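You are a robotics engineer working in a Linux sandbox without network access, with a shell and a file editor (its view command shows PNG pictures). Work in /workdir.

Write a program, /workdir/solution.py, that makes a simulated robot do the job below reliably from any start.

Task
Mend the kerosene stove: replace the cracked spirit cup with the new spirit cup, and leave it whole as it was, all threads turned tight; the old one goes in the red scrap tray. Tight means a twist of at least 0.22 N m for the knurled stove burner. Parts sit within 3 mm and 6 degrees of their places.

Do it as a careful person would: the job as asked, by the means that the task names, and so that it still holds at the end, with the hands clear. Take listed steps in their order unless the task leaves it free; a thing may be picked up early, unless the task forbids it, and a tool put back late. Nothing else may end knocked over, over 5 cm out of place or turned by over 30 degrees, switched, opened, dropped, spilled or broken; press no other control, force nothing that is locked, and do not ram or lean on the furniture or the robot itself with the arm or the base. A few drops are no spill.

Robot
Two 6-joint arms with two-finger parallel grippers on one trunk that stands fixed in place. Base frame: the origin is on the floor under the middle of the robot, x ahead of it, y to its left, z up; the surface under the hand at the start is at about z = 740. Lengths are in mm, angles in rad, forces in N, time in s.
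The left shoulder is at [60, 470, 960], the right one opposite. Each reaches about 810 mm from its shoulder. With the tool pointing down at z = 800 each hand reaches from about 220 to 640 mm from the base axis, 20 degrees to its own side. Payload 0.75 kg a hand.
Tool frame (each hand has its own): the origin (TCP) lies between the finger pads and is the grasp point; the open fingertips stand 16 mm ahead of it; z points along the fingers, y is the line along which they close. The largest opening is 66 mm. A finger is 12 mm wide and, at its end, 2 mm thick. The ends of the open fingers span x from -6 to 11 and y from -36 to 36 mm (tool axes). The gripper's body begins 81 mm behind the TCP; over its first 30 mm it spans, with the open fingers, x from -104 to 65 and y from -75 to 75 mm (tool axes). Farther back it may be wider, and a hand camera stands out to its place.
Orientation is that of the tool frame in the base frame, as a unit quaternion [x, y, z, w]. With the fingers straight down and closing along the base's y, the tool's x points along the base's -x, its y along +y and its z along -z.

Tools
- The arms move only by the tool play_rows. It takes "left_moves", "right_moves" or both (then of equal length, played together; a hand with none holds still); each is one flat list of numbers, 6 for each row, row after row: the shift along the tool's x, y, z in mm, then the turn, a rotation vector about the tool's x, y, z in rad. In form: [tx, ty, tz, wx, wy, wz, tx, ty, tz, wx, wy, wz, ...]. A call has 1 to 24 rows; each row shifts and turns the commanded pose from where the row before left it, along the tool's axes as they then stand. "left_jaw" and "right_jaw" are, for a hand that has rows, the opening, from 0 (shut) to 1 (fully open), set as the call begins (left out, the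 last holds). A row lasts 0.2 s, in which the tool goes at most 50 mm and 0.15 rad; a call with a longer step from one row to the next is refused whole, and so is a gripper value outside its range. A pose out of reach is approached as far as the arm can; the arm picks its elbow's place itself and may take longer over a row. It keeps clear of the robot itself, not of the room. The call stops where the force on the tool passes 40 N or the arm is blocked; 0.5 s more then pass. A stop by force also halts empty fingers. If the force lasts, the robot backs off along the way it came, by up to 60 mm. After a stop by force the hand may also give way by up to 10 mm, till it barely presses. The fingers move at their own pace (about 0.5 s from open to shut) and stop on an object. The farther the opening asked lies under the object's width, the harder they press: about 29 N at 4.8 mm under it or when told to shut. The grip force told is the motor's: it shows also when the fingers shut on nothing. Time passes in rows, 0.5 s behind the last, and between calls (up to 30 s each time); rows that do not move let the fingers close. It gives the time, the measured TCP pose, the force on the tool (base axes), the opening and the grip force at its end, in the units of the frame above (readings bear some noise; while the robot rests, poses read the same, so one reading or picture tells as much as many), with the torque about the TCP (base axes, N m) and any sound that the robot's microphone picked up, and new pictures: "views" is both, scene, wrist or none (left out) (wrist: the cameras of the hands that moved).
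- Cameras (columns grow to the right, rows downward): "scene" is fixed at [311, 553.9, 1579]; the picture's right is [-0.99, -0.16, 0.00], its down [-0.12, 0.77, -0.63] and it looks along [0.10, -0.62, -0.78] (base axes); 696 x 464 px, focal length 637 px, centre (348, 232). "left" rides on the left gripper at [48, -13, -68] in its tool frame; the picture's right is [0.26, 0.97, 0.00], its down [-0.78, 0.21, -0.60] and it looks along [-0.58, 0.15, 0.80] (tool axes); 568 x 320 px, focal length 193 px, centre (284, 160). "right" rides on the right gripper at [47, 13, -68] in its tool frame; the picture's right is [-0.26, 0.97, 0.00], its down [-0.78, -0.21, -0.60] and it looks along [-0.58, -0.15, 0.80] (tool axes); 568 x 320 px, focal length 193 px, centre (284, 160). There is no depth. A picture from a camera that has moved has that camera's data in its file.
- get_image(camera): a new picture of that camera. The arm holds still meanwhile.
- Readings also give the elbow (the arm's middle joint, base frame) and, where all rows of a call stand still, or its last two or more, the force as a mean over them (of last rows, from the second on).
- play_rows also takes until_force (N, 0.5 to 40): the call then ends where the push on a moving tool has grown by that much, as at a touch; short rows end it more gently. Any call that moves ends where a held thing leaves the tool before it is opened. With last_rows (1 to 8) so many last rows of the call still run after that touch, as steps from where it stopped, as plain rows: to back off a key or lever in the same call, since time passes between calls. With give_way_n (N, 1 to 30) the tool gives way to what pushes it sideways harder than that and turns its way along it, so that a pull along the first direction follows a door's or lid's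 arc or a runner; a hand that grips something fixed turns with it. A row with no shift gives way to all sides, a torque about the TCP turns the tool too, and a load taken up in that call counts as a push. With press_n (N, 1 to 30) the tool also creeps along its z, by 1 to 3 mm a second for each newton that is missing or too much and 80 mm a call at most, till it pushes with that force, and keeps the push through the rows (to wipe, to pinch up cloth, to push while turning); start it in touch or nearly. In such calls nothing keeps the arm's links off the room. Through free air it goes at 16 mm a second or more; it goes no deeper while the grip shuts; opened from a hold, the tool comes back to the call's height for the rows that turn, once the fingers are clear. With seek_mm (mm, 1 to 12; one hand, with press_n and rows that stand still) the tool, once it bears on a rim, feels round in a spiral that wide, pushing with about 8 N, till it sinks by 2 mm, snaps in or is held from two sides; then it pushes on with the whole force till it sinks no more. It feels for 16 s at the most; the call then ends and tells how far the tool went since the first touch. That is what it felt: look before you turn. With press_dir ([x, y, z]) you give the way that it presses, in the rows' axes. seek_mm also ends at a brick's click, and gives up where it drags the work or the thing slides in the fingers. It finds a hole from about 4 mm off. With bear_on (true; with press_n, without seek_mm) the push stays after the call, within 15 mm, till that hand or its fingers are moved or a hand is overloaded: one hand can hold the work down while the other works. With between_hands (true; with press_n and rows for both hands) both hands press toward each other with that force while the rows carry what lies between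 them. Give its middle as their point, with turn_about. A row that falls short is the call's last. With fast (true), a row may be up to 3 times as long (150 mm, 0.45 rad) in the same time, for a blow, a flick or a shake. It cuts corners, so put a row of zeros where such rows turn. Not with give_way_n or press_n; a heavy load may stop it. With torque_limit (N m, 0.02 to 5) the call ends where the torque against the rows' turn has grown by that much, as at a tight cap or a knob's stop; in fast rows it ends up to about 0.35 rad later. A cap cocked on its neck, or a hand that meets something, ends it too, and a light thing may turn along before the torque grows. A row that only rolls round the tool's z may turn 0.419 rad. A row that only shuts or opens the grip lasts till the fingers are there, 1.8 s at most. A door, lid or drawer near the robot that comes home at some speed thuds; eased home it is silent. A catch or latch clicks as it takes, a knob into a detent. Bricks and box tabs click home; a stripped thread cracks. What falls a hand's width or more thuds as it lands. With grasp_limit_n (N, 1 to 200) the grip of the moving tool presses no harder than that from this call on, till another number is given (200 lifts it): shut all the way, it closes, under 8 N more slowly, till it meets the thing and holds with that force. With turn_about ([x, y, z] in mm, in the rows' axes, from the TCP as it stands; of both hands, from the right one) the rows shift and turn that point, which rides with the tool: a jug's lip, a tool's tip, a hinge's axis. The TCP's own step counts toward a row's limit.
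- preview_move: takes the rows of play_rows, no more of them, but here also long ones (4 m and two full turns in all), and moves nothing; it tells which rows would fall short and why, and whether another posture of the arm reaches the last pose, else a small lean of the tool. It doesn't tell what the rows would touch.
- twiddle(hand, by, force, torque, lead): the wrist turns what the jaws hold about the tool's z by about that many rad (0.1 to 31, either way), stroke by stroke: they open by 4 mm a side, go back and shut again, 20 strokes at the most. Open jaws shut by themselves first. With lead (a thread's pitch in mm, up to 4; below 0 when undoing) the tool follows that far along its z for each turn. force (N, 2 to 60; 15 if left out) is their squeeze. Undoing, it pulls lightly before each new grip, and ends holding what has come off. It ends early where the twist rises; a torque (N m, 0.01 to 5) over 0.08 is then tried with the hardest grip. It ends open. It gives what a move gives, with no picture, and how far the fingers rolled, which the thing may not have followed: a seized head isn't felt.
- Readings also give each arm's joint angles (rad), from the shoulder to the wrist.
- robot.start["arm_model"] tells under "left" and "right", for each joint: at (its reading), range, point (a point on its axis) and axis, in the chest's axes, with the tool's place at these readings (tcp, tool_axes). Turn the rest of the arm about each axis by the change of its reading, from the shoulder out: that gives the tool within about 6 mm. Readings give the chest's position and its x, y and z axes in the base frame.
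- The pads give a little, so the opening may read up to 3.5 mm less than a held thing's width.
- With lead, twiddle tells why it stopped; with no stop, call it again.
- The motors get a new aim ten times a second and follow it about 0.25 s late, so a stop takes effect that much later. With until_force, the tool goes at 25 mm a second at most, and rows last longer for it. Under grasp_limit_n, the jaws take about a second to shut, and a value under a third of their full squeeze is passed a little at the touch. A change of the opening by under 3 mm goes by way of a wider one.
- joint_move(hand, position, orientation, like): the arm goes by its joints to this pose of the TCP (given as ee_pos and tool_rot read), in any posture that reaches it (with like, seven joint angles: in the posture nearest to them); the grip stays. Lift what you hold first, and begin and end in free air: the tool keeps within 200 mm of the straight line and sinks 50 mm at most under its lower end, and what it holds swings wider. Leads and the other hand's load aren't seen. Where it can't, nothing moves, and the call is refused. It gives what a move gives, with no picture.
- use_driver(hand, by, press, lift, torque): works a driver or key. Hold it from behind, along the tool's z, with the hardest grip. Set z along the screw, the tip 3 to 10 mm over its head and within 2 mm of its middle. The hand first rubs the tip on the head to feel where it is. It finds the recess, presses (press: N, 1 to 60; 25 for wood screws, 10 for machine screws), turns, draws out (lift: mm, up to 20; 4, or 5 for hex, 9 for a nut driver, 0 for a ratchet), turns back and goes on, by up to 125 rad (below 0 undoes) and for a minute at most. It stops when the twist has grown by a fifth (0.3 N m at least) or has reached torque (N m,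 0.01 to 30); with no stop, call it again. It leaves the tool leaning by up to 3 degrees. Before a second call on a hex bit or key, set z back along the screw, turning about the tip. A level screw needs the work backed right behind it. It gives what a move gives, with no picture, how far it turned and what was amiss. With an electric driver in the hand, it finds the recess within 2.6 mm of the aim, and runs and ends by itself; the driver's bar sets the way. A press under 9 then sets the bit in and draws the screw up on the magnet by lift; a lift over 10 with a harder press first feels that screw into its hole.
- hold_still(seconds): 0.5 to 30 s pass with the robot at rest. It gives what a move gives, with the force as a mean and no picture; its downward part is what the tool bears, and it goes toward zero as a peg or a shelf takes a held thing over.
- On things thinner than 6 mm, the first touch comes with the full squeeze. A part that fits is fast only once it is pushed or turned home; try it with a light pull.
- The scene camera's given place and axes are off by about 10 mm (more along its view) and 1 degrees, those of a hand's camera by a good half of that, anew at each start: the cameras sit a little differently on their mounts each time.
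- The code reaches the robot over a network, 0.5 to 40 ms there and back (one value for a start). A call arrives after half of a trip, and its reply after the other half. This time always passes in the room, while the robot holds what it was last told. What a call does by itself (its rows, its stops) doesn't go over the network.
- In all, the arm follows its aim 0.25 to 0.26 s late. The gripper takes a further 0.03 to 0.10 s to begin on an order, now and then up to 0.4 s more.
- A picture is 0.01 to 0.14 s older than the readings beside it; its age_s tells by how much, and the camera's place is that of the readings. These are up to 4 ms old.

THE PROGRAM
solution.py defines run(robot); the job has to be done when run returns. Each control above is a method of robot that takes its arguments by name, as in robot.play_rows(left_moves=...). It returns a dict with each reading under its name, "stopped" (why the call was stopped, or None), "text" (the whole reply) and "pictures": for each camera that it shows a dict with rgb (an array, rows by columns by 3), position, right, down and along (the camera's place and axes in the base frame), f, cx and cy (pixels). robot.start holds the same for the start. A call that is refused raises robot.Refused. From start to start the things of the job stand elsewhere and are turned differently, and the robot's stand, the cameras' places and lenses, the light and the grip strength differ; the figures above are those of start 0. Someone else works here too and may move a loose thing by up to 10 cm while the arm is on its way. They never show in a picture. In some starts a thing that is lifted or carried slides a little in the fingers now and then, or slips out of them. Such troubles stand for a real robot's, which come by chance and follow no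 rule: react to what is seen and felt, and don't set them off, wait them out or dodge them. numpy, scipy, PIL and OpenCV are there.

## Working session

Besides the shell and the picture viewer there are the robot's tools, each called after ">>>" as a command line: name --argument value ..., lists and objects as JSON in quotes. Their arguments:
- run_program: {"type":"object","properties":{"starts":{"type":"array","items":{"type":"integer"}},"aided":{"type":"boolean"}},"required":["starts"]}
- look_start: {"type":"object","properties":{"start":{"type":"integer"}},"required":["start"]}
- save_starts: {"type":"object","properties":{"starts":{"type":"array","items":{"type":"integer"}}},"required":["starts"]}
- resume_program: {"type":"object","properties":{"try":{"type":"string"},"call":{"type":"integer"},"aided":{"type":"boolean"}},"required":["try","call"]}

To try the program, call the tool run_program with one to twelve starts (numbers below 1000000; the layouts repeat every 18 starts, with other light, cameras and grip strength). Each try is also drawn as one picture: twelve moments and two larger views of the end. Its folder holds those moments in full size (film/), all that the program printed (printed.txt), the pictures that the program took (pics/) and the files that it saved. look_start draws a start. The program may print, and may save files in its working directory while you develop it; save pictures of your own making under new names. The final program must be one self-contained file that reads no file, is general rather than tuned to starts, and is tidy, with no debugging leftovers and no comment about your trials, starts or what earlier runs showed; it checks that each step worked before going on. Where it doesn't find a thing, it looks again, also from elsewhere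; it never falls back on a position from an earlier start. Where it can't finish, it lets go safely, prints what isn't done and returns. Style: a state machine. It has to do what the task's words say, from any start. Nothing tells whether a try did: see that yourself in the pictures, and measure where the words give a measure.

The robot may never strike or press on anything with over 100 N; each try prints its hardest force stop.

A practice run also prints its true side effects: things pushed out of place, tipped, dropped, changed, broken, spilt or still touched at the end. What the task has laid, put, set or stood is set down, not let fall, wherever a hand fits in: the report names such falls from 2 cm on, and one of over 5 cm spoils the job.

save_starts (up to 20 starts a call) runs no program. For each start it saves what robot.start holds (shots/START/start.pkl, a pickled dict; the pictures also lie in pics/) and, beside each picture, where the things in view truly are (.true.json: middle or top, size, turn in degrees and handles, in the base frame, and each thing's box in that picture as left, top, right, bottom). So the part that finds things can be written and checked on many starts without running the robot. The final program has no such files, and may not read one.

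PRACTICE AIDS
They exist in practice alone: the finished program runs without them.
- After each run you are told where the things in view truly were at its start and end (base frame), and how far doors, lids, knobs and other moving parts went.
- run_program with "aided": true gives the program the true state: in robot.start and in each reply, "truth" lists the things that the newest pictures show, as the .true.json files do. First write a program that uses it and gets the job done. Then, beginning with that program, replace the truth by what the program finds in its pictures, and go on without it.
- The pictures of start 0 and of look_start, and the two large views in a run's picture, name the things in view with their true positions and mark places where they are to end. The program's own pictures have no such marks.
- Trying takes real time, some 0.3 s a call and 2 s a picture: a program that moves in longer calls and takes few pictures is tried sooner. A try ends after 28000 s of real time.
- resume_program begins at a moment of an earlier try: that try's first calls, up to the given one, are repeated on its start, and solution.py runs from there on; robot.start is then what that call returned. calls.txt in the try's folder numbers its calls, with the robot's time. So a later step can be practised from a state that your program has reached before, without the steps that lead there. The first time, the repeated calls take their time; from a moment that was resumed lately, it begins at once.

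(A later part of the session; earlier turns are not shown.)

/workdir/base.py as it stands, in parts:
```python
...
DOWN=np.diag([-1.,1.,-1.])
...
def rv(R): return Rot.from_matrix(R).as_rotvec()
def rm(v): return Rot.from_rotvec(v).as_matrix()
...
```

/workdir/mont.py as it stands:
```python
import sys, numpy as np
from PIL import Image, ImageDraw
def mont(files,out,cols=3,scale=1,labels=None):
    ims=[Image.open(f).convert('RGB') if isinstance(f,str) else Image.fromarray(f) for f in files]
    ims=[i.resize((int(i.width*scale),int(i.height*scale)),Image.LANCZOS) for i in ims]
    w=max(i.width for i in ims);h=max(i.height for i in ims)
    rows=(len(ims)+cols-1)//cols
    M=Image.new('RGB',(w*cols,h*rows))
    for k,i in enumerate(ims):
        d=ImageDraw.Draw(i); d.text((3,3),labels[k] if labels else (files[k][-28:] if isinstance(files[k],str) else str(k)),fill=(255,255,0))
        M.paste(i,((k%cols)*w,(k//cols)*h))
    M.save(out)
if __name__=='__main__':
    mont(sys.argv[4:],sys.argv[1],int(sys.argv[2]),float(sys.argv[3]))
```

>>> run_program --starts '[0]' --aided true

```text
start 0: the program ran to its end; ended at 51 s after 62 calls; force stops 0; side effects: none; picture: runs/002_start0/film.png
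truly, at the start (base frame, mm): new spirit cup middle [343.0, -71.0, 756.0], turned -125.0 degrees; steel wind collar middle [404.0, 130.0, 880.0], turned -90.0 degrees; perforated outer cap middle [404.0, 130.0, 886.0], turned -90.0 degrees; black pan grate middle [404.0, 130.0, 915.0], turned -90.0 degrees; knurled stove burner middle [404.0, 130.0, 859.0], turned -90.0 degrees; cracked spirit cup middle [404.0, 130.0, 840.0], turned -90.0 degrees; kero scrap top [444.0, -60.0, 753.0], turned -90.0 degrees; red scrap tray middle [444.0, -60.0, 763.0], turned -90.0 degrees; brass stove tank middle [409.0, 118.0, 833.0], turned -90.0 degrees; kerosene stove board middle [379.0, 130.0, 750.0], turned -90.0 degrees; kerosene stove leaflet middle [699.0, 23.0, 873.0], turned -100.0 degrees
truly, at the end (base frame, mm): new spirit cup middle [343.0, -71.0, 756.0], turned -125.0 degrees; steel wind collar middle [404.0, 130.0, 880.0], turned -90.0 degrees; perforated outer cap middle [404.0, 130.0, 886.0], turned -90.0 degrees; black pan grate middle [404.0, 130.0, 915.0], turned -90.0 degrees; knurled stove burner middle [404.0, 130.0, 859.0], turned -90.0 degrees; cracked spirit cup middle [404.0, 130.0, 840.0], turned -90.0 degrees; kero scrap top [444.0, -60.0, 753.0], turned -90.0 degrees; brass stove tank middle [409.0, 118.0, 833.0], turned -90.0 degrees; kerosene stove board middle [379.0, 130.0, 750.0], turned -90.0 degrees; red scrap tray middle [444.0, -60.0, 763.0], turned -90.0 degrees; teal pack towel middle [415.0, -612.0, 761.0], its own corners [[511.0, -531.0, 741.0], [486.0, -605.0, 741.0], [375.0, -714.0, 758.0], [432.0, -541.0, 747.0]], 22% lying open
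404.4 131.  960.9] err [ 0.4  1.  -9.1] rerr [0.92 1.03 0.11] F [ 2.5 -1.9 -1.2] T [ 0.03  0.01 -0.04] w 65.9 0.0 
34 z-2 t 24.0 p [405.1 130.3 961. ] err [ 1.1  0.3 -7. ] rerr [0.69 0.8  0.11] F [ 3.9 -2.1 -0.8] T [ 0.04  0.07 -0.07] w 65.9 0.1 
35 z-2 t 24.7 p [405.7 129.7 960.8] err [ 1.7 -0.3 -5.2] rerr [0.46 0.57 0.11] F [ 5.8 -4.7  1.2] T [ 0.03  0.04 -0.11] w 65.9 0.1 
36 z-2 t 25.5 p [406.  129.5 959.7] err [ 2.  -0.5 -4.3] rerr [0.46 0.46 0.11] F [ 5.2 -4.8  0.8] T [ 0.03  0.09 -0.05] w 65.9 0.0 
37 z-2 t 26.2 p [406.  129.1 958.7] err [ 2.  -0.9 -3.3] rerr [0.23 0.34 0.11] F [ 4.5 -3.2  1.1] T [ 0.04  0.04 -0.03] w 65.9 0.0 
38 z-2 t 26.9 p [405.5 129.8 955.8] err [ 1.5 -0.2 -4.2] rerr [0.34 0.46 0.11] F [ 5.8 -3.8  0.5] T [ 0.05  0.04 -0.05] w 65.9 0.1 
39  t 28.2 p [403.6 131.2 968.5] err [ -0.4   1.2 -11.5] rerr [1.15 1.26 0.11] F [ 1.6 -0.3 -2.7] T [-0.03 -0.04 -0.04] w 0.0 22.4 
42  t 29.8 p [403.8 131.  970. ] err [ -0.2   1.  -10. ] rerr [1.15 1.26 0.11] F [-0.9  1.9 -3.3] T [-0.08  0.01 -0.06] w 33.1 0.1 
44  t 31.4 p [403.9 130.9 970.7] err [-0.1  0.9 -9.3] rerr [1.15 1.26 0.11] F [-0.2  0.6 -3.8] T [-0.06 -0.05 -0.05] w 65.9 0.2 
46  t 34.7 p [405.2 129.6 971.3] err [ 1.2 -0.4 -8.7] rerr [0.73 0.73 0.65] F [ 3.4 -3.2 -1.2] T [-0.04 -0.02  0.07] w 65.9 0.1 
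[ 0.78  0.47  0.    1.19  0.    1.49 -0.78]
48  t 36.8 p [404.8 130.6 971.8] err [ 0.8  0.6 -8.2] rerr [ 0.92  0.73 -0.18] F [ 1.9 -1.6 -1.4] T [ 0.05  0.01 -0.06] w 65.9 0.1 
[ 0.78  0.47  0.    1.19 -0.    1.5  -0.01]
50  t 40.1 p [404.3 129.5 972.6] err [ 0.3 -0.5 -7.4] rerr [ 0.52  0.84 -0.59] F [ 4.3 -2.9  0.3] T [ 0.1   0.04 -0.11] w 65.9 0.0 
[0.78 0.47 0.   1.19 0.   1.5  1.55]
52  t 42.1 p [404.4 129.3 972.9] err [ 0.4 -0.7 -7.1] rerr [ 0.49  0.81 -0.32] F [ 5.6 -5.6  0.5] T [ 0.09 -0.02 -0.1 ] w 65.9 0.1 
[0.78 0.47 0.   1.19 0.   1.49 2.34]
54  t 46.6 p [345.3 188.2 976.3] err [ 1.3 -1.8 -3.7] rerr [0.52 0.65 0.33] F [ 5.  -4.6  0. ] T [0.06 0.02 0.05] w 65.9 0.0 
56  t 47.6 p [315.  218.4 978. ] err [ 1.  -1.6 -2. ] rerr [0.33 0.49 0.33] F [ 4.9 -4.1  2.3] T [0.1  0.   0.06] w 65.9 0.1 
57  t 48.9 p [315.6 219.  884.8] err [ 1.6 -1.   4.8] rerr [-0.34 -0.23  0.33] F [ 1.  -0.5  1.9] T [ 0.07 -0.05  0.01] w 65.9 0.0 
59  t 49.9 p [317.1 217.6 826.1] err [ 3.1 -2.4  6.1] rerr [-0.34 -0.23  0.33] F [ 0.8 -0.7  1.8] T [ 0.04  0.01 -0.02] w 65.9 0.1 
62  t 51.2 p [314.3 325.8 819.6] err [ 0.3 -4.2 -0.4] rerr [-0.19  0.45  0.08] F [ 4.2 -2.7 -3.8] T [0.06 0.02 0.04] w 65.9 0.1
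```

```bash
cd /workdir; ls runs/002_start0 runs/002_start0/pics; cut -c1-1300 runs/002_start0/printed.txt | head -62; python3 mont.py v/a.png 3 1.15 $(ls runs/002_start0/pics/*left.png | tail -n +2)
```

```text
runs/002_start0:
calls.txt
film
film.png
log.pkl
pics
printed.txt
solution.py

runs/002_start0/pics:
000_left.json
000_left.png
000_right.json
000_right.png
000_scene.json
000_scene.png
006_left.json
006_left.png
008_left.json
008_left.png
010_left.json
010_left.png
012_left.json
012_left.png
044_left.json
044_left.png
045_scene.json
045_scene.png
047_left.json
047_left.png
049_left.json
049_left.png
052_left.json
052_left.png
054_left.json
054_left.png
057_left.json
057_left.png
059_left.json
059_left.png
062_left.json
062_left.png
065_left.json
065_left.png
067_left.json
067_left.png
068_scene.json
068_scene.png
070_left.json
070_left.png
/workdir/runs/002_start0 ['.link', 'solution.py', 'printed.txt', 'pics']
[{'name': 'new spirit cup', 'centre': [343.0, -71.0, 756.0], 'size': [50.0, 50.0, 14.0], 'yaw': -125.0, 'tilt': 0, 'foot_top_z': [749.0, 763.0]}, {'name': 'steel wind collar', 'centre': [404.0, 130.0, 880.0], 'size': [58.0, 58.0, 23.0], 'yaw': -90.0, 'tilt': 0, 'foot_top_z': [868.0, 891.0]}, {'name': 'perforated outer cap', 'centre': [404.0, 130.0, 886.0], 'size': [36.0, 36.0, 32.0], 'yaw': -90.0, 'tilt': 0, 'foot_top_z': [870.0, 902.0]}, {'name': 'black pan grate', 'centre': [404.0, 130.0, 915.0], 'size': [137.0, 137.0, 17.0], 'yaw': -90.0, 'tilt': 0, 'foot_top_z': [907.0, 924.0]}, {'name': 'knurled stove burner', 'centre': [404.0, 130.0, 859.0], 'size': [38.0, 38.0, 47.0], 'yaw': -90.0, 'tilt': 0, 'foot_top_z': [835.0, 882.0]}, {'name': 'cracked spirit cup', 'centre': [404.0, 130.0, 840.0], 'size': [50.0, 50.0, 14.0], 'yaw': -90.0, 'tilt': 0, 'foot_top_z':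 [833.0, 847.0]}, {'name': 'kero scrap', 'top': [444.0, -60.0, 753.0], 'size': [114.0, 94.0], 'yaw': -90.0}, {'name': 'red scrap tray', 'centre': [444.0, -60.0, 763.0], 'size': [120.0, 100.0, 28.0], 'yaw': -90.0, 'tilt': 0, 'foot_top_z': [749.0, 777.0]}, {'name': 'brass stove tank', 'centre': [409.0, 118.0, 833.0], 'size': [159.0, 143.0, 168.0], 'yaw': -90.0, 'tilt': 0, 'foot_top_z': [749.0, 917.0]}, {'name': 'kerosene stove b
2  t 2.4 p [ 300.7 -348.5 1079.1] err [ 0.7  1.5 -0.9] rerr [0.46 0.   0.  ] F [4.2 2.7 3. ] T [ 0.07 -0.07 -0.05] w 65.9 0.0 
3 still t 3.1 p [ 284.6  211.8 1131.8] err [ 0.  -0.1  0.1] rerr [ 0.   -0.    0.11] F [-0.5  1.3 -0.5] T [ 0.02 -0.06  0.  ] w 65.9 0.1 
4 still t 3.8 p [ 284.6  211.8 1131.8] err [ 0.  -0.1  0.1] rerr [ 0.   -0.    0.11] F [ 0.1  0.2 -0.7] T [ 0.04 -0.03  0.02] w 65.9 0.1 
time_s: 3.8
left_ee_pos: [284.6, 211.8, 1131.8]
left_tool_rot: [0.001, 1.0, 0.006, -0.006]
left_ft_force: [0.1, 0.2, -0.7]
left_mean force: [-0.65, -0.03, -0.5]
left_torque: [0.04, -0.03, 0.02]
left_gripper_width: 65.9
left_finger_force: 0.1
left_joint angles: [0.853, -0.019, 0.0, 1.353, 0.002, 1.826, 0.852]
left_elbow: [94.9, 429.0, 1261.1]
right_ee_pos: [300.0, -349.0, 1079.2]
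right_tool_rot: [-0.001, 1.0, 0.004, -0.001]
right_ft_force: [3.4, 3.1, 2.3]
right_mean force: [3.9, 3.19, 1.54]
right_torque: [0.02, -0.11, -0.07]
right_gripper_width: 65.9
right_finger_force: 0.0
right_joint angles: [0.461, -0.298, 0.0, 1.82, 0.009, 1.618, 0.459]
right_elbow: [31.9, -484.1, 1263.8]
left joints allow a turn about the tool's z of: [3.84, -2.094]
chest position: [-0.0, 0.1, 960.0]
chest axes: [[1.0, 0.0, 0.0], [0.0, 1.0, 0.0], [0.0, 0.0, 1.0]]
5  t 5.3 p [ 402.4  128.9 1101.3] err [-1.6 -1.1  1.3] rerr [0.11 0.23 0.34] F [-7.5  8.  -5.5] T [-0.01  0.01  0.11] w 65.9 0.1 
7  t 6.3 p [ 404.9  127.1 1033. ] err [ 0.9 -2.9 -7. ] rerr [0.92 1.03 0.46] F [ 7.5 -8.9  2.9] T [0.01 0.   0.08] w 65.9 0.2 
9  t 7.2 p [404.3 128.3 984.8] err [ 0.3 -1.7 -5.2] rerr [0.69 0.8  0.46] F [ 6.  -6.7  0.7] T [0.03 0.02 0.07] w 65.9 0.1 
11  t 8.0 p [404.1 128.7 960.6] err [ 0.1 -1.3  0.6] rerr [0.34 0.46 0.46] F [ 3.8 -3.5  1.6] T [ 0.02 -0.01  0.07] w 65.9 0.0 
{'stopped': None, 'text': 'taken', 'taken': '', 'truth': [{'name': 'new spirit cup', 'centre': [343.0, -71.0, 756.0], 'size': [50.0, 50.0, 14.0], 'yaw': -125.0, 'tilt': 0, 'foot_top_z': [749.0, 763.0]}, {'name': 'steel wind collar', 'centre': [404.0, 130.0, 880.0], 'size': [58.0, 58.0, 23.0], 'yaw': -90.0, 'tilt': 0, 'foot_top_z': [868.0, 891.0]}, {'name': 'perforated outer cap', 'centre': [404.0, 130.0, 886.0], 'size': [36.0, 36.0, 32.0], 'yaw': -90.0, 'tilt': 0, 'foot_top_z': [870.0, 902.0]}, {'name': 'black pan grate', 'centre': [404.0, 130.0, 915.0], 'size': [137.0, 137.0, 17.0], 'yaw': -90.0, 'tilt': 0, 'foot_top_z': [907.0, 924.0]}, {'name': 'knurled stove burner', 'centre': [404.0, 130.0, 859.0], 'size': [38.0, 38.0, 47.0], 'yaw': -90.0, 'tilt': 0, 'foot_top_z': [835.0, 882.0]}, {'name': 'cracked spirit cup',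 'centre': [404.0, 130.0, 840.0], 'size': [50.0, 50.0, 14.0], 'yaw': -90.0, 'tilt': 0, 'foot_top_z': [833.0, 847.0]}, {'name': 'kero scrap', 'top': [444.0, -60.0, 753.0], 'size': [114.0, 94.0], 'yaw': -90.0}, {'name': 'brass stove tank', 'centre': [409.0, 118.0, 833.0], 'size': [159.0, 143.0, 168.0], 'yaw': -90.0, 'tilt': 0, 'foot_top_z': [749.0, 917.0]}, {'name': 'kerosene stove board', 'centre': [379.0, 130.0, 750.0], 'size': [760.0, 300.0, 21.0], 'yaw': -90.0, 'tilt
13 still t 8.7 p [404.3 128.5 960.2] err [ 0.3 -1.5  0.2] rerr [0.23 0.23 0.46] F [ 3.4 -2.4  2.4] T [-0.01  0.07  0.07] w 65.9 0.0 
14 still t 9.5 p [404.3 128.5 960.1] err [ 0.3 -1.5  0.1] rerr [0.23 0.23 0.46] F [ 3.3 -3.   1.8] T [0.06 0.02 0.04] w 65.9 0.0 
15 x+1 t 10.2 p [404.2 128.7 960. ] err [-0.8 -1.3  0. ] rerr [0.23 0.23 0.46] F [ 1.  -0.2  1.9] T [0.04 0.08 0.06] w 65.9 0.1 
16 x+1 t 10.9 p [404.2 128.7 960. ] err [-1.8 -1.3  0. ] rerr [0.23 0.23 0.34] F [-2.5  0.4  0.6] T [-0.01 -0.03  0.09] w 65.9 0.1 
17 x+1 t 11.7 p [404.1 128.9 960. ] err [-2.9 -1.1  0. ] rerr [0.34 0.34 0.23] F [-5.7  5.9 -1.6] T [-0.06 -0.05  0.04] w 65.9 0.0 
18 x+1 t 12.4 p [404.7 129.1 959.8] err [-3.3 -0.9 -0.2] rerr [0.34 0.34 0.23] F [-6.2  5.3 -1.9] T [-0.08 -0.07  0.06] w 65.9 0.1 
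19 x+1 t 13.1 p [405.5 129.5 959.4] err [-3.5 -0.5 -0.6] rerr [0.34 0.34 0.23] F [-6.1  5.8 -1.3] T [ 0.   -0.04  0.09] w 65.9 0.1 
20 x+1 t 13.8 p [407.  129.4 959.5] err [-3.  -0.6 -0.5] rerr [0.34 0.46 0.23] F [-7.3  6.3 -0.7] T [-0.03 -0.01  0.07] w 65.9 0.0 
21 x-1 t 14.6 p [407.1 129.4 959.6] err [-1.9 -0.6 -0.4] rerr [0.34 0.34 0.23] F [-5.5  5.3 -2.5] T [-0.06 -0.02  0.08] w 65.9 0.2 
22 x-1 t 15.3 p [407.4 129.2 959.6] err [-0.6 -0.8 -0.4] rerr [0.23 0.34 0.23] F [-0.4 -0.8  1.1] T [0.04 0.02 0.03] w 65.9 0.1 
23 x-1 t 16.0 p [407.5 129.2 959.5] err [ 0.5 -0.8 -0.5] rerr [0.23 0.34 0.23] F [-0.5  0.4  0.5] T [ 0.   -0.03 -0.01] w 65.9 0.1 
24 x-1 t 16.7 p [408.  129.  959.5] err [ 2.  -1.  -0.5] rerr [0.23 0.34 0.23] F [ 3.7 -3.4  2. ] T [ 0.04  0.   -0.01] w 65.9 0.0 
25 x-1 t 17.5 p [407.3 129.6 957.6] err [ 2.3 -0.4 -2.4] rerr [0.34 0.46 0.23] F [ 3.8 -3.8  1.6] T [ 0.02  0.03 -0.02] w 65.9 0.0 
26 x-1 t 18.2 p [406.7 130.1 956.6] err [ 2.7  0.1 -3.4] rerr [0.46 0.46 0.23] F [ 5.1 -3.4  1. ] T [ 0.04  0.08 -0.09] w 65.9 0.0 
27 z+2 t 18.9 p [405.7 130.  956.1] err [ 1.7  0.  -5.9] rerr [0.46 0.57 0.23] F [ 3.6 -2.9 -0.3] T [-0.11  0.   -0.05] w 65.9 0.1 
28 z+2 t 19.6 p [404.7 130.9 956.5] err [ 0.7  0.9 -7.5] rerr [0.8  0.92 0.23] F [-1.9  1.6 -2.8] T [-0.06 -0.05 -0.03] w 65.9 0.1 
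29 z+2 t 20.4 p [404.2 131.3 957. ] err [ 0.2  1.3 -9. ] rerr [1.03 1.15 0.23] F [ 1.4 -1.1 -1.5] T [ 0.03  0.04 -0.06] w 65.9 0.0 
30 z+2 t 21.1 p [404.2 131.7 957.1] err [  0.2   1.7 -10.9] rerr [1.03 1.15 0.23] F [ 0.7  0.1 -3.4] T [-0.09 -0.01 -0.04] w 65.9 0.1 
31 z+2 t 21.8 p [403.8 131.9 957.7] err [ -0.2   1.9 -12.3] rerr [1.15 1.15 0.23] F [ 0.3  0.7 -3.6] T [-0.05 -0.04 -0.05] w 65.9 0.1 
32 z+2 t 22.6 p [404.1 131.4 960.7] err [  0.1   1.4 -11.3] rerr [1.03 1.15 0.11] F [ 1.2 -0.3 -2.1] T [-0.08 -0.06 -0.02] w 65.9 0.1 
33 z-2 t 23.3 p [404.4 131.  960.9] err [ 0.4  1.  -9.1] rerr [0.92 1.03 0.11] F [ 2.5 -1.9 -1.2] T [ 0.03  0.01 -0.04] w 65.9 0.0 
34 z-2 t 24.0 p [405.1 130.3 961. ] err [ 1.1  0.3 -7. ] rerr [0.69 0.8  0.11] F [ 3.9 -2.1 -0.8] T [ 0.04  0.07 -0.07] w 65.9 0.1 
35 z-2 t 24.7 p [405.7 129.7 960.8] err [ 1.7 -0.3 -5.2] rerr [0.46 0.57 0.11] F [ 5.8 -4.7  1.2] T [ 0.03  0.04 -0.11] w 65.9 0.1 
36 z-2 t 25.5 p [406.  129.5 959.7] err [ 2.  -0.5 -4.3] rerr [0.46 0.46 0.11] F [ 5.2 -4.8  0.8] T [ 0.03  0.09 -0.05] w 65.9 0.0 
37 z-2 t 26.2 p [406.  129.1 958.7] err [ 2.  -0.9 -3.3] rerr [0.23 0.34 0.11] F [ 4.5 -3.2  1.1] T [ 0.04  0.04 -0.03] w 65.9 0.0 
38 z-2 t 26.9 p [405.5 129.8 955.8] err [ 1.5 -0.2 -4.2] rerr [0.34 0.46 0.11] F [ 5.8 -3.8  0.5] T [ 0.05  0.04 -0.05] w 65.9 0.1 
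39  t 28.2 p [403.6 131.2 968.5] err [ -0.4   1.2 -11.5] rerr [1.15 1.26 0.11] F [ 1.6 -0.3 -2.7] T [-0.03 -0.04 -0.04] w 0.0 22.4 
42  t 29.8 p [403.8 131.  970. ] err [ -0.2   1.  -10. ] rerr [1.15 1.26 0.11] F [-0.9  1.9 -3.3] T [-0.08  0.01 -0.06] w 33.1 0.1 
44  t 31.4 p [403.9 130.9 970.7] err [-0.1  0.9 -9.3] rerr [1.15 1.26 0.11] F [-0.2  0.6 -3.8] T [-0.06 -0.05 -0.05] w 65.9 0.2 
46  t 34.7 p [405.2 129.6 971.3] err [ 1.2 -0.4 -8.7] rerr [0.73 0.73 0.65] F [ 3.4 -3.2 -1.2] T [-0.04 -0.02  0.07] w 65.9 0.1 
```

View /workdir/v/a.png

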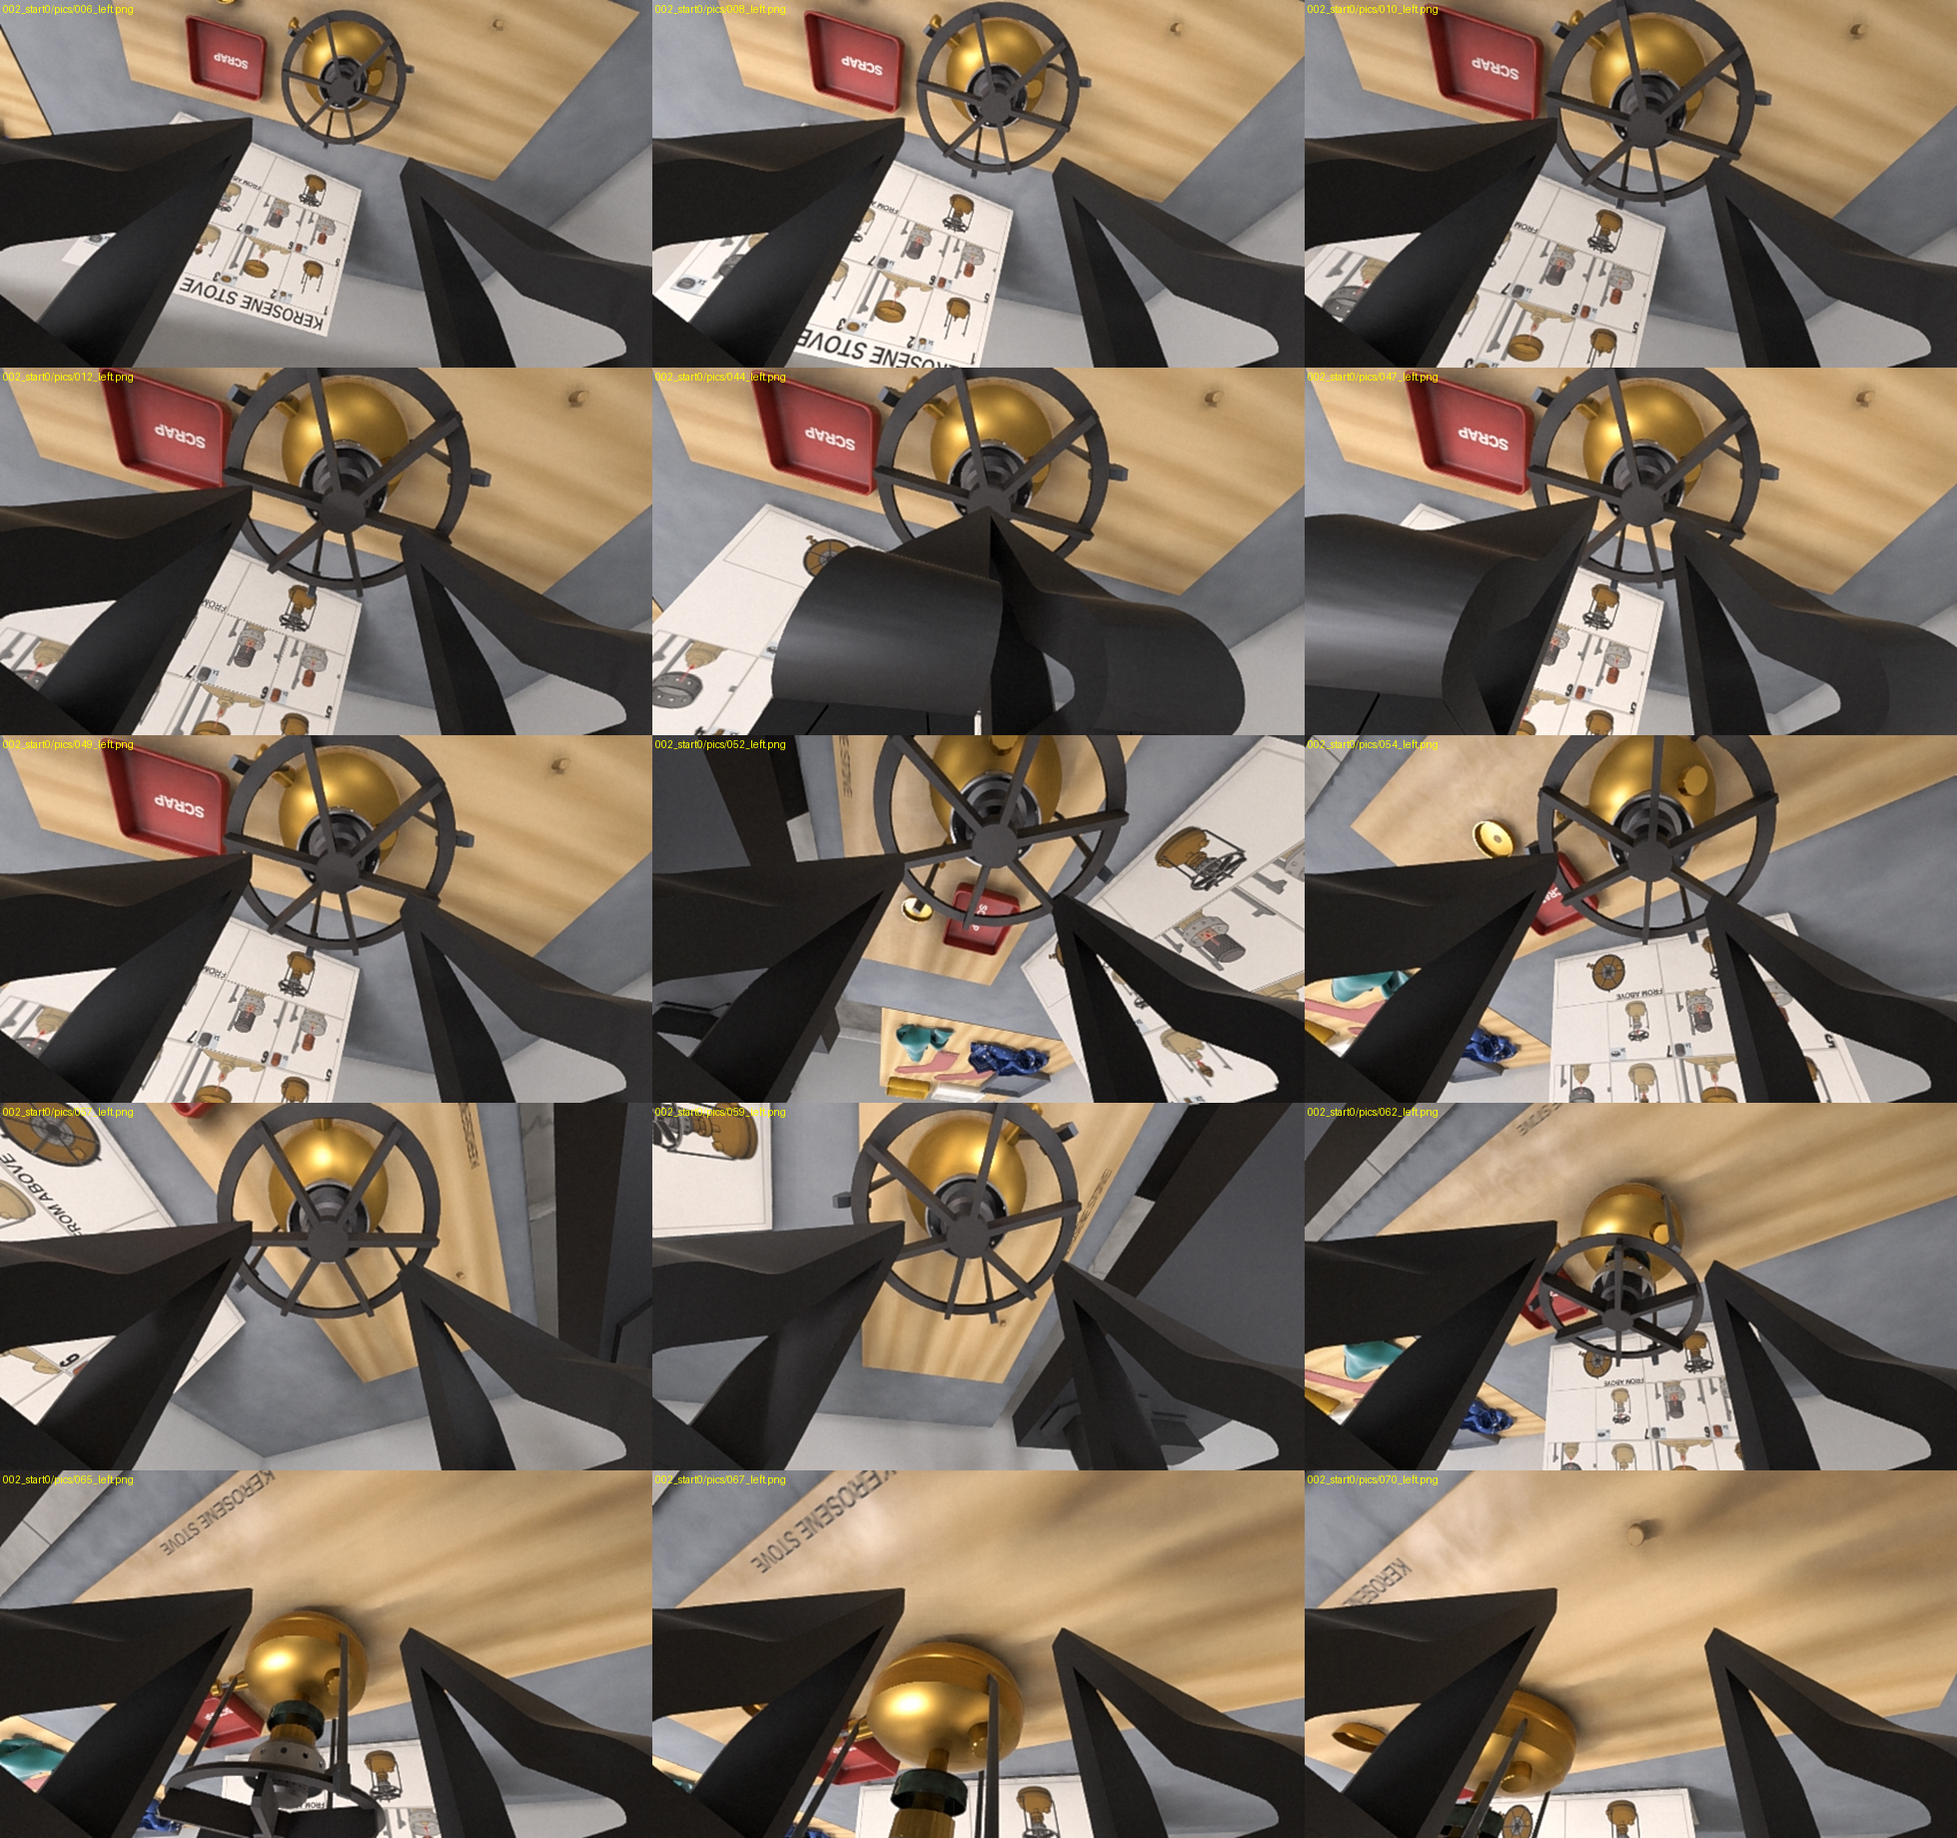

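```bash
cd /workdir; python3 -c "
from PIL import Image
import numpy as np
from mont import mont
ims=[np.array(Image.open(f'shots/{s}/pics/000_left.png').convert('RGB')) for s in range(12)]
mont(ims,'v/a.png',3,1.0)
a=Image.open('runs/002_start0/pics/012_left.png').crop((150,0,450,220)).resize((1500,1100),Image.BICUBIC); a.save('v/b.png')
"
```

```text
(no output)
```

View /workdir/v/a.png

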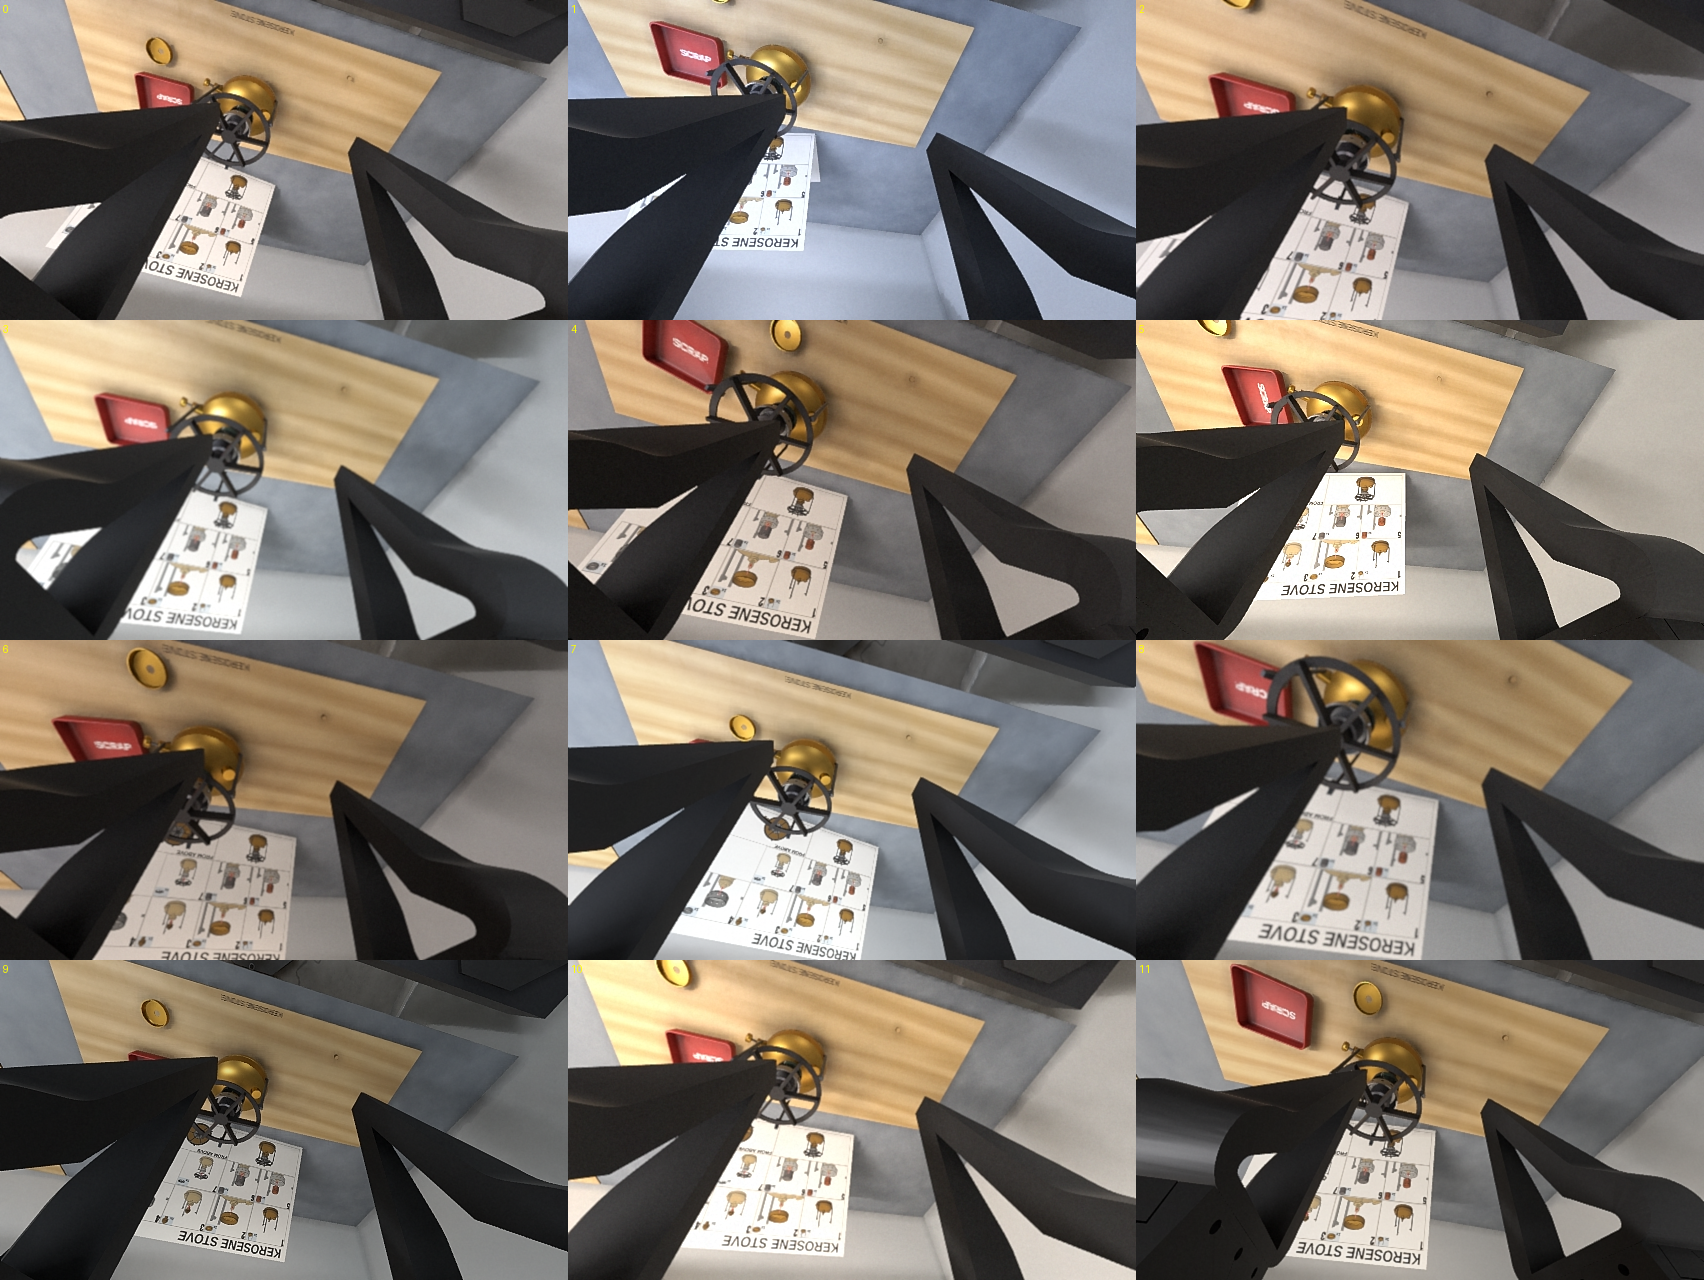

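View /workdir/v/b.png

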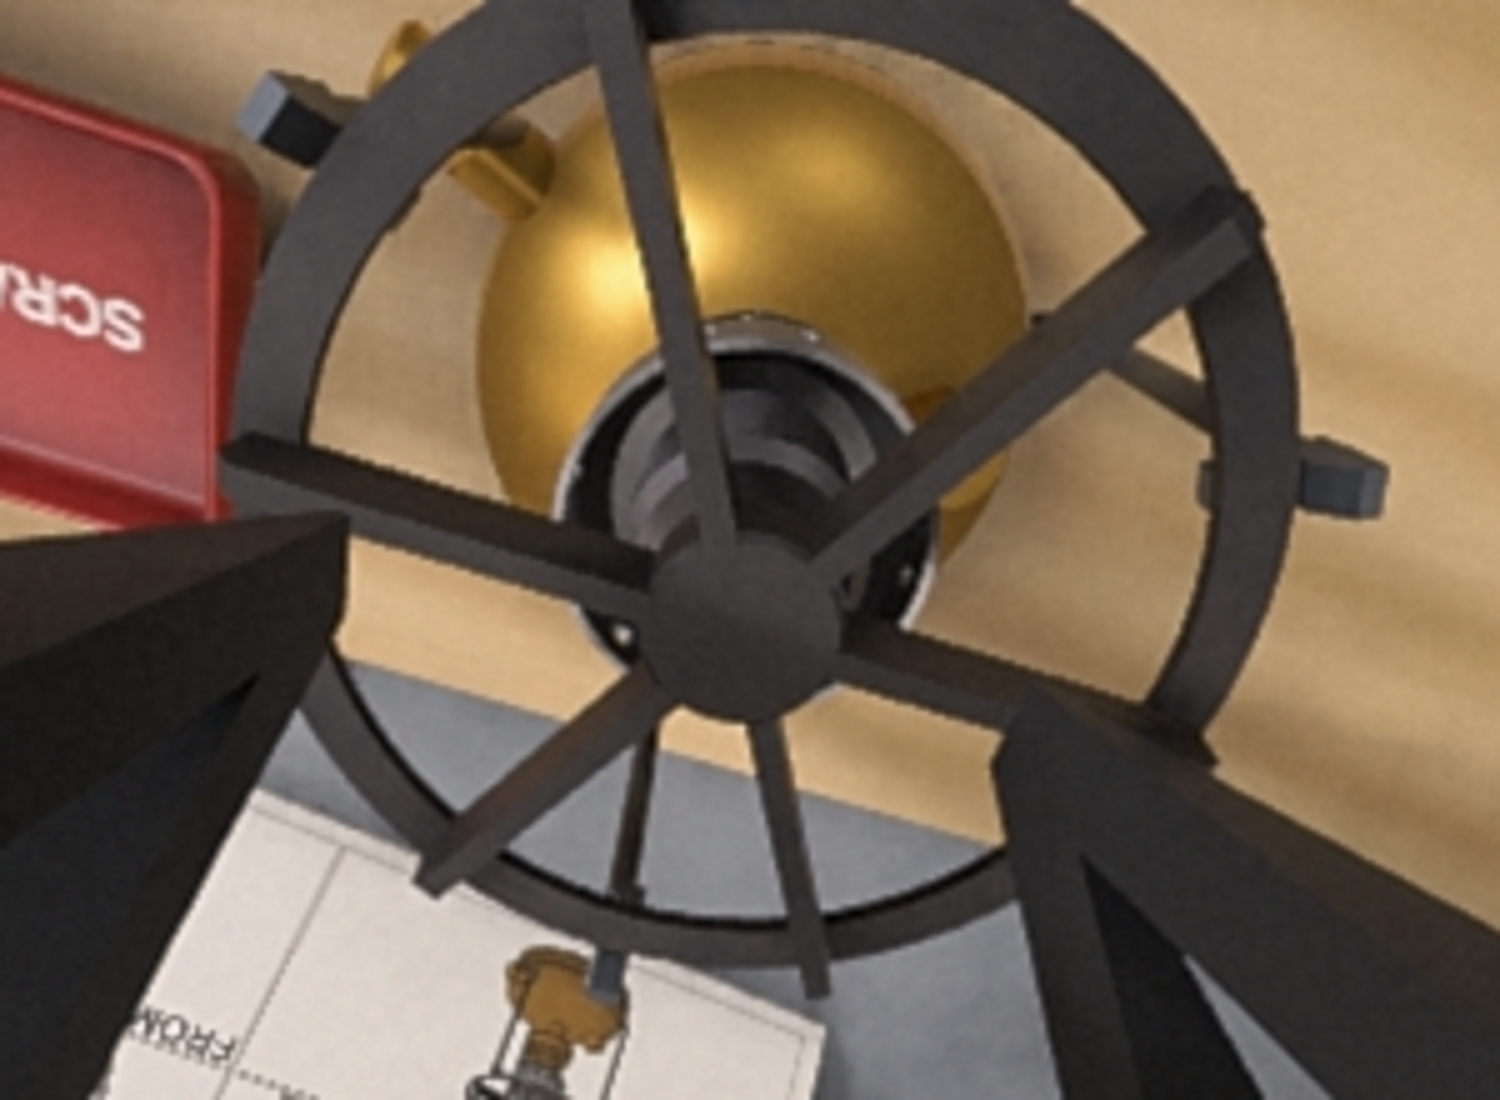

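```bash
cd /workdir; cat > vis0.py <<'E'
# offline geometry tools
import numpy as np, cv2, pickle
from scipy.spatial.transform import Rotation as Rot
from scipy.ndimage import map_coordinates
from base import rz,rx,ry,rv,rm,DOWN
from PIL import Image
class Cam:
    def __init__(s,c,R,f=193.3,cx=283.5,cy=159.5): s.c=np.array(c,float); s.R=R; s.f=f; s.cx=cx; s.cy=cy
    @staticmethod
    def of(p):
        R=np.array([p['right'],p['down'],p['along']]).T; u,_,v=np.linalg.svd(R)
        return Cam(p['position'],u@v,p['f'],p['cx']-.5,p['cy']-.5)
    def proj(s,P):
        q=(np.atleast_2d(P)-s.c)@s.R; z=np.maximum(q[:,2],1e-3)
        return np.c_[s.cx+s.f*q[:,0]/z,s.cy+s.f*q[:,1]/z]
    def ray(s,uv):
        uv=np.atleast_2d(uv).astype(float); d=np.c_[(uv[:,0]-s.cx)/s.f,(uv[:,1]-s.cy)/s.f,np.ones(len(uv))]@s.R.T
        return d/np.linalg.norm(d,axis=1)[:,None]
    def onz(s,uv,z):
        d=s.ray(uv); return s.c+d*((z-s.c[2])/d[:,2])[:,None]
    def moved(s,x): return Cam(s.c+x[:3],rm(x[3:6])@s.R,s.f,s.cx,s.cy)
def pics(run,cam='left'):
    L=pickle.load(open(f'runs/{run}/log.pkl','rb'))
    return [e for e in L if cam in (e.get('pictures') or {})]
def zoom(rgb,box,k=5,grid=10,gamma=1):
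    x0,y0,x1,y1=box
    im=cv2.resize((255*(rgb[y0:y1,x0:x1]/255.)**gamma).astype(np.uint8),None,fx=k,fy=k,interpolation=cv2.INTER_CUBIC)
    if grid:
        for x in range(-(-x0//grid)*grid,x1,grid):
            X=int((x-x0+.5)*k); cv2.putText(im,str(x),(X-10,10),0,.33,(0,255,0),1)
            for y in range(-(-y0//grid)*grid,y1,grid): cv2.circle(im,(X,int((y-y0+.5)*k)),1,(0,255,0),-1)
        for y in range(-(-y0//grid)*grid,y1,grid): cv2.putText(im,str(y),(0,int((y-y0+.5)*k)+3),0,.33,(0,255,0),1)
    return im
E
cat > t1.py <<'E'
from vis0 import *
from scipy.optimize import least_squares
E=pics('002_start0')
e=E[1]; p=e['pictures']['left']; C=Cam.of(p)
S=np.array([404,130,749.])
P=S+np.array([[-175,380,0],[125,380,0],[125,-380,0],[0,0,175]])
uv=np.array([[641,10],[497,181],[131,79],[343,88]])/1.15
print(C.proj(P),uv)
r=least_squares(lambda x:np.r_[(C.moved(x).proj(P)-uv).ravel(),x[:3]/10],np.zeros(6)); print(r.x[:3],np.degrees(r.x[3:]),r.fun)
print(C.moved(r.x).onz(np.array([499,23])/1.15,761)-S)
R=Rot.from_quat(e['left_tool_rot']).as_matrix()
cs=[];Rs=[]
for e in E:
    C=Cam.of(e['pictures']['left']);R=Rot.from_quat(e['left_tool_rot']).as_matrix()
    cs.append(R.T@(C.c-e['left_ee_pos']));Rs.append(R.T@C.R)
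np.set_printoptions(precision=4)
print(np.array(cs)[:5],np.mean(cs,0),np.mean(Rs,0))
for s in range(6):
    e=pickle.load(open(f'shots/{s}/start.pkl','rb'))
    C=Cam.of(e['pictures']['left']);R=Rot.from_quat(e['left_tool_rot']).as_matrix()
    print(R.T@(C.c-e['left_ee_pos']),np.degrees(rv(R.T@C.R)))
Image.fromarray(np.hstack([zoom(E[-2]['pictures']['left']['rgb'],(160,130,340,320),5,gamma=.7),zoom(E[-3]['pictures']['left']['rgb'],(140,110,340,300),5,gamma=.7)])).save('v/a.png')
E
python3 t1.py
```

```text
[[423.13  59.69]
 [356.81 167.37]
 [ 65.45 106.63]
 [211.97 130.81]] [[557.39   8.7 ]
 [432.17 157.39]
 [113.91  68.7 ]
 [298.26  76.52]]
[113.35 -77.95 -23.12] [-5.72 -0.32 -0.18] [ 0.87  0.03 -1.91 -0.93  1.21 -0.07 -1.66  1.16 11.34 -7.79 -2.31]
[[-113.12  199.44   12.  ]]
[[ 48.0627 -12.3772 -67.5801]
 [ 48.0627 -12.3772 -67.5801]
 [ 47.8442 -12.2793 -67.2343]
 [ 48.0237 -12.2367 -67.455 ]
 [ 47.9487 -12.1089 -67.3885]] [ 47.8863 -12.4053 -67.4286] [[ 0.2561 -0.7758 -0.5767]
 [ 0.9667  0.2052  0.1532]
 [-0.0005 -0.5967  0.8025]]
[ 48.0627 -12.3772 -67.5801] [-31.2115 -23.8964  72.3908]
[ 48.319  -12.7582 -67.3455] [-31.0654 -24.0231  72.4914]
[ 46.9947 -13.1374 -67.5376] [-31.1777 -23.9595  72.3335]
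[ 47.2389 -12.3696 -67.8047] [-31.2173 -24.0163  72.4209]
[ 47.0286 -12.9748 -67.3152] [-31.2419 -23.9855  72.3607]
[ 48.0827 -11.8587 -67.3364] [-31.0059 -24.077   72.3632]
```

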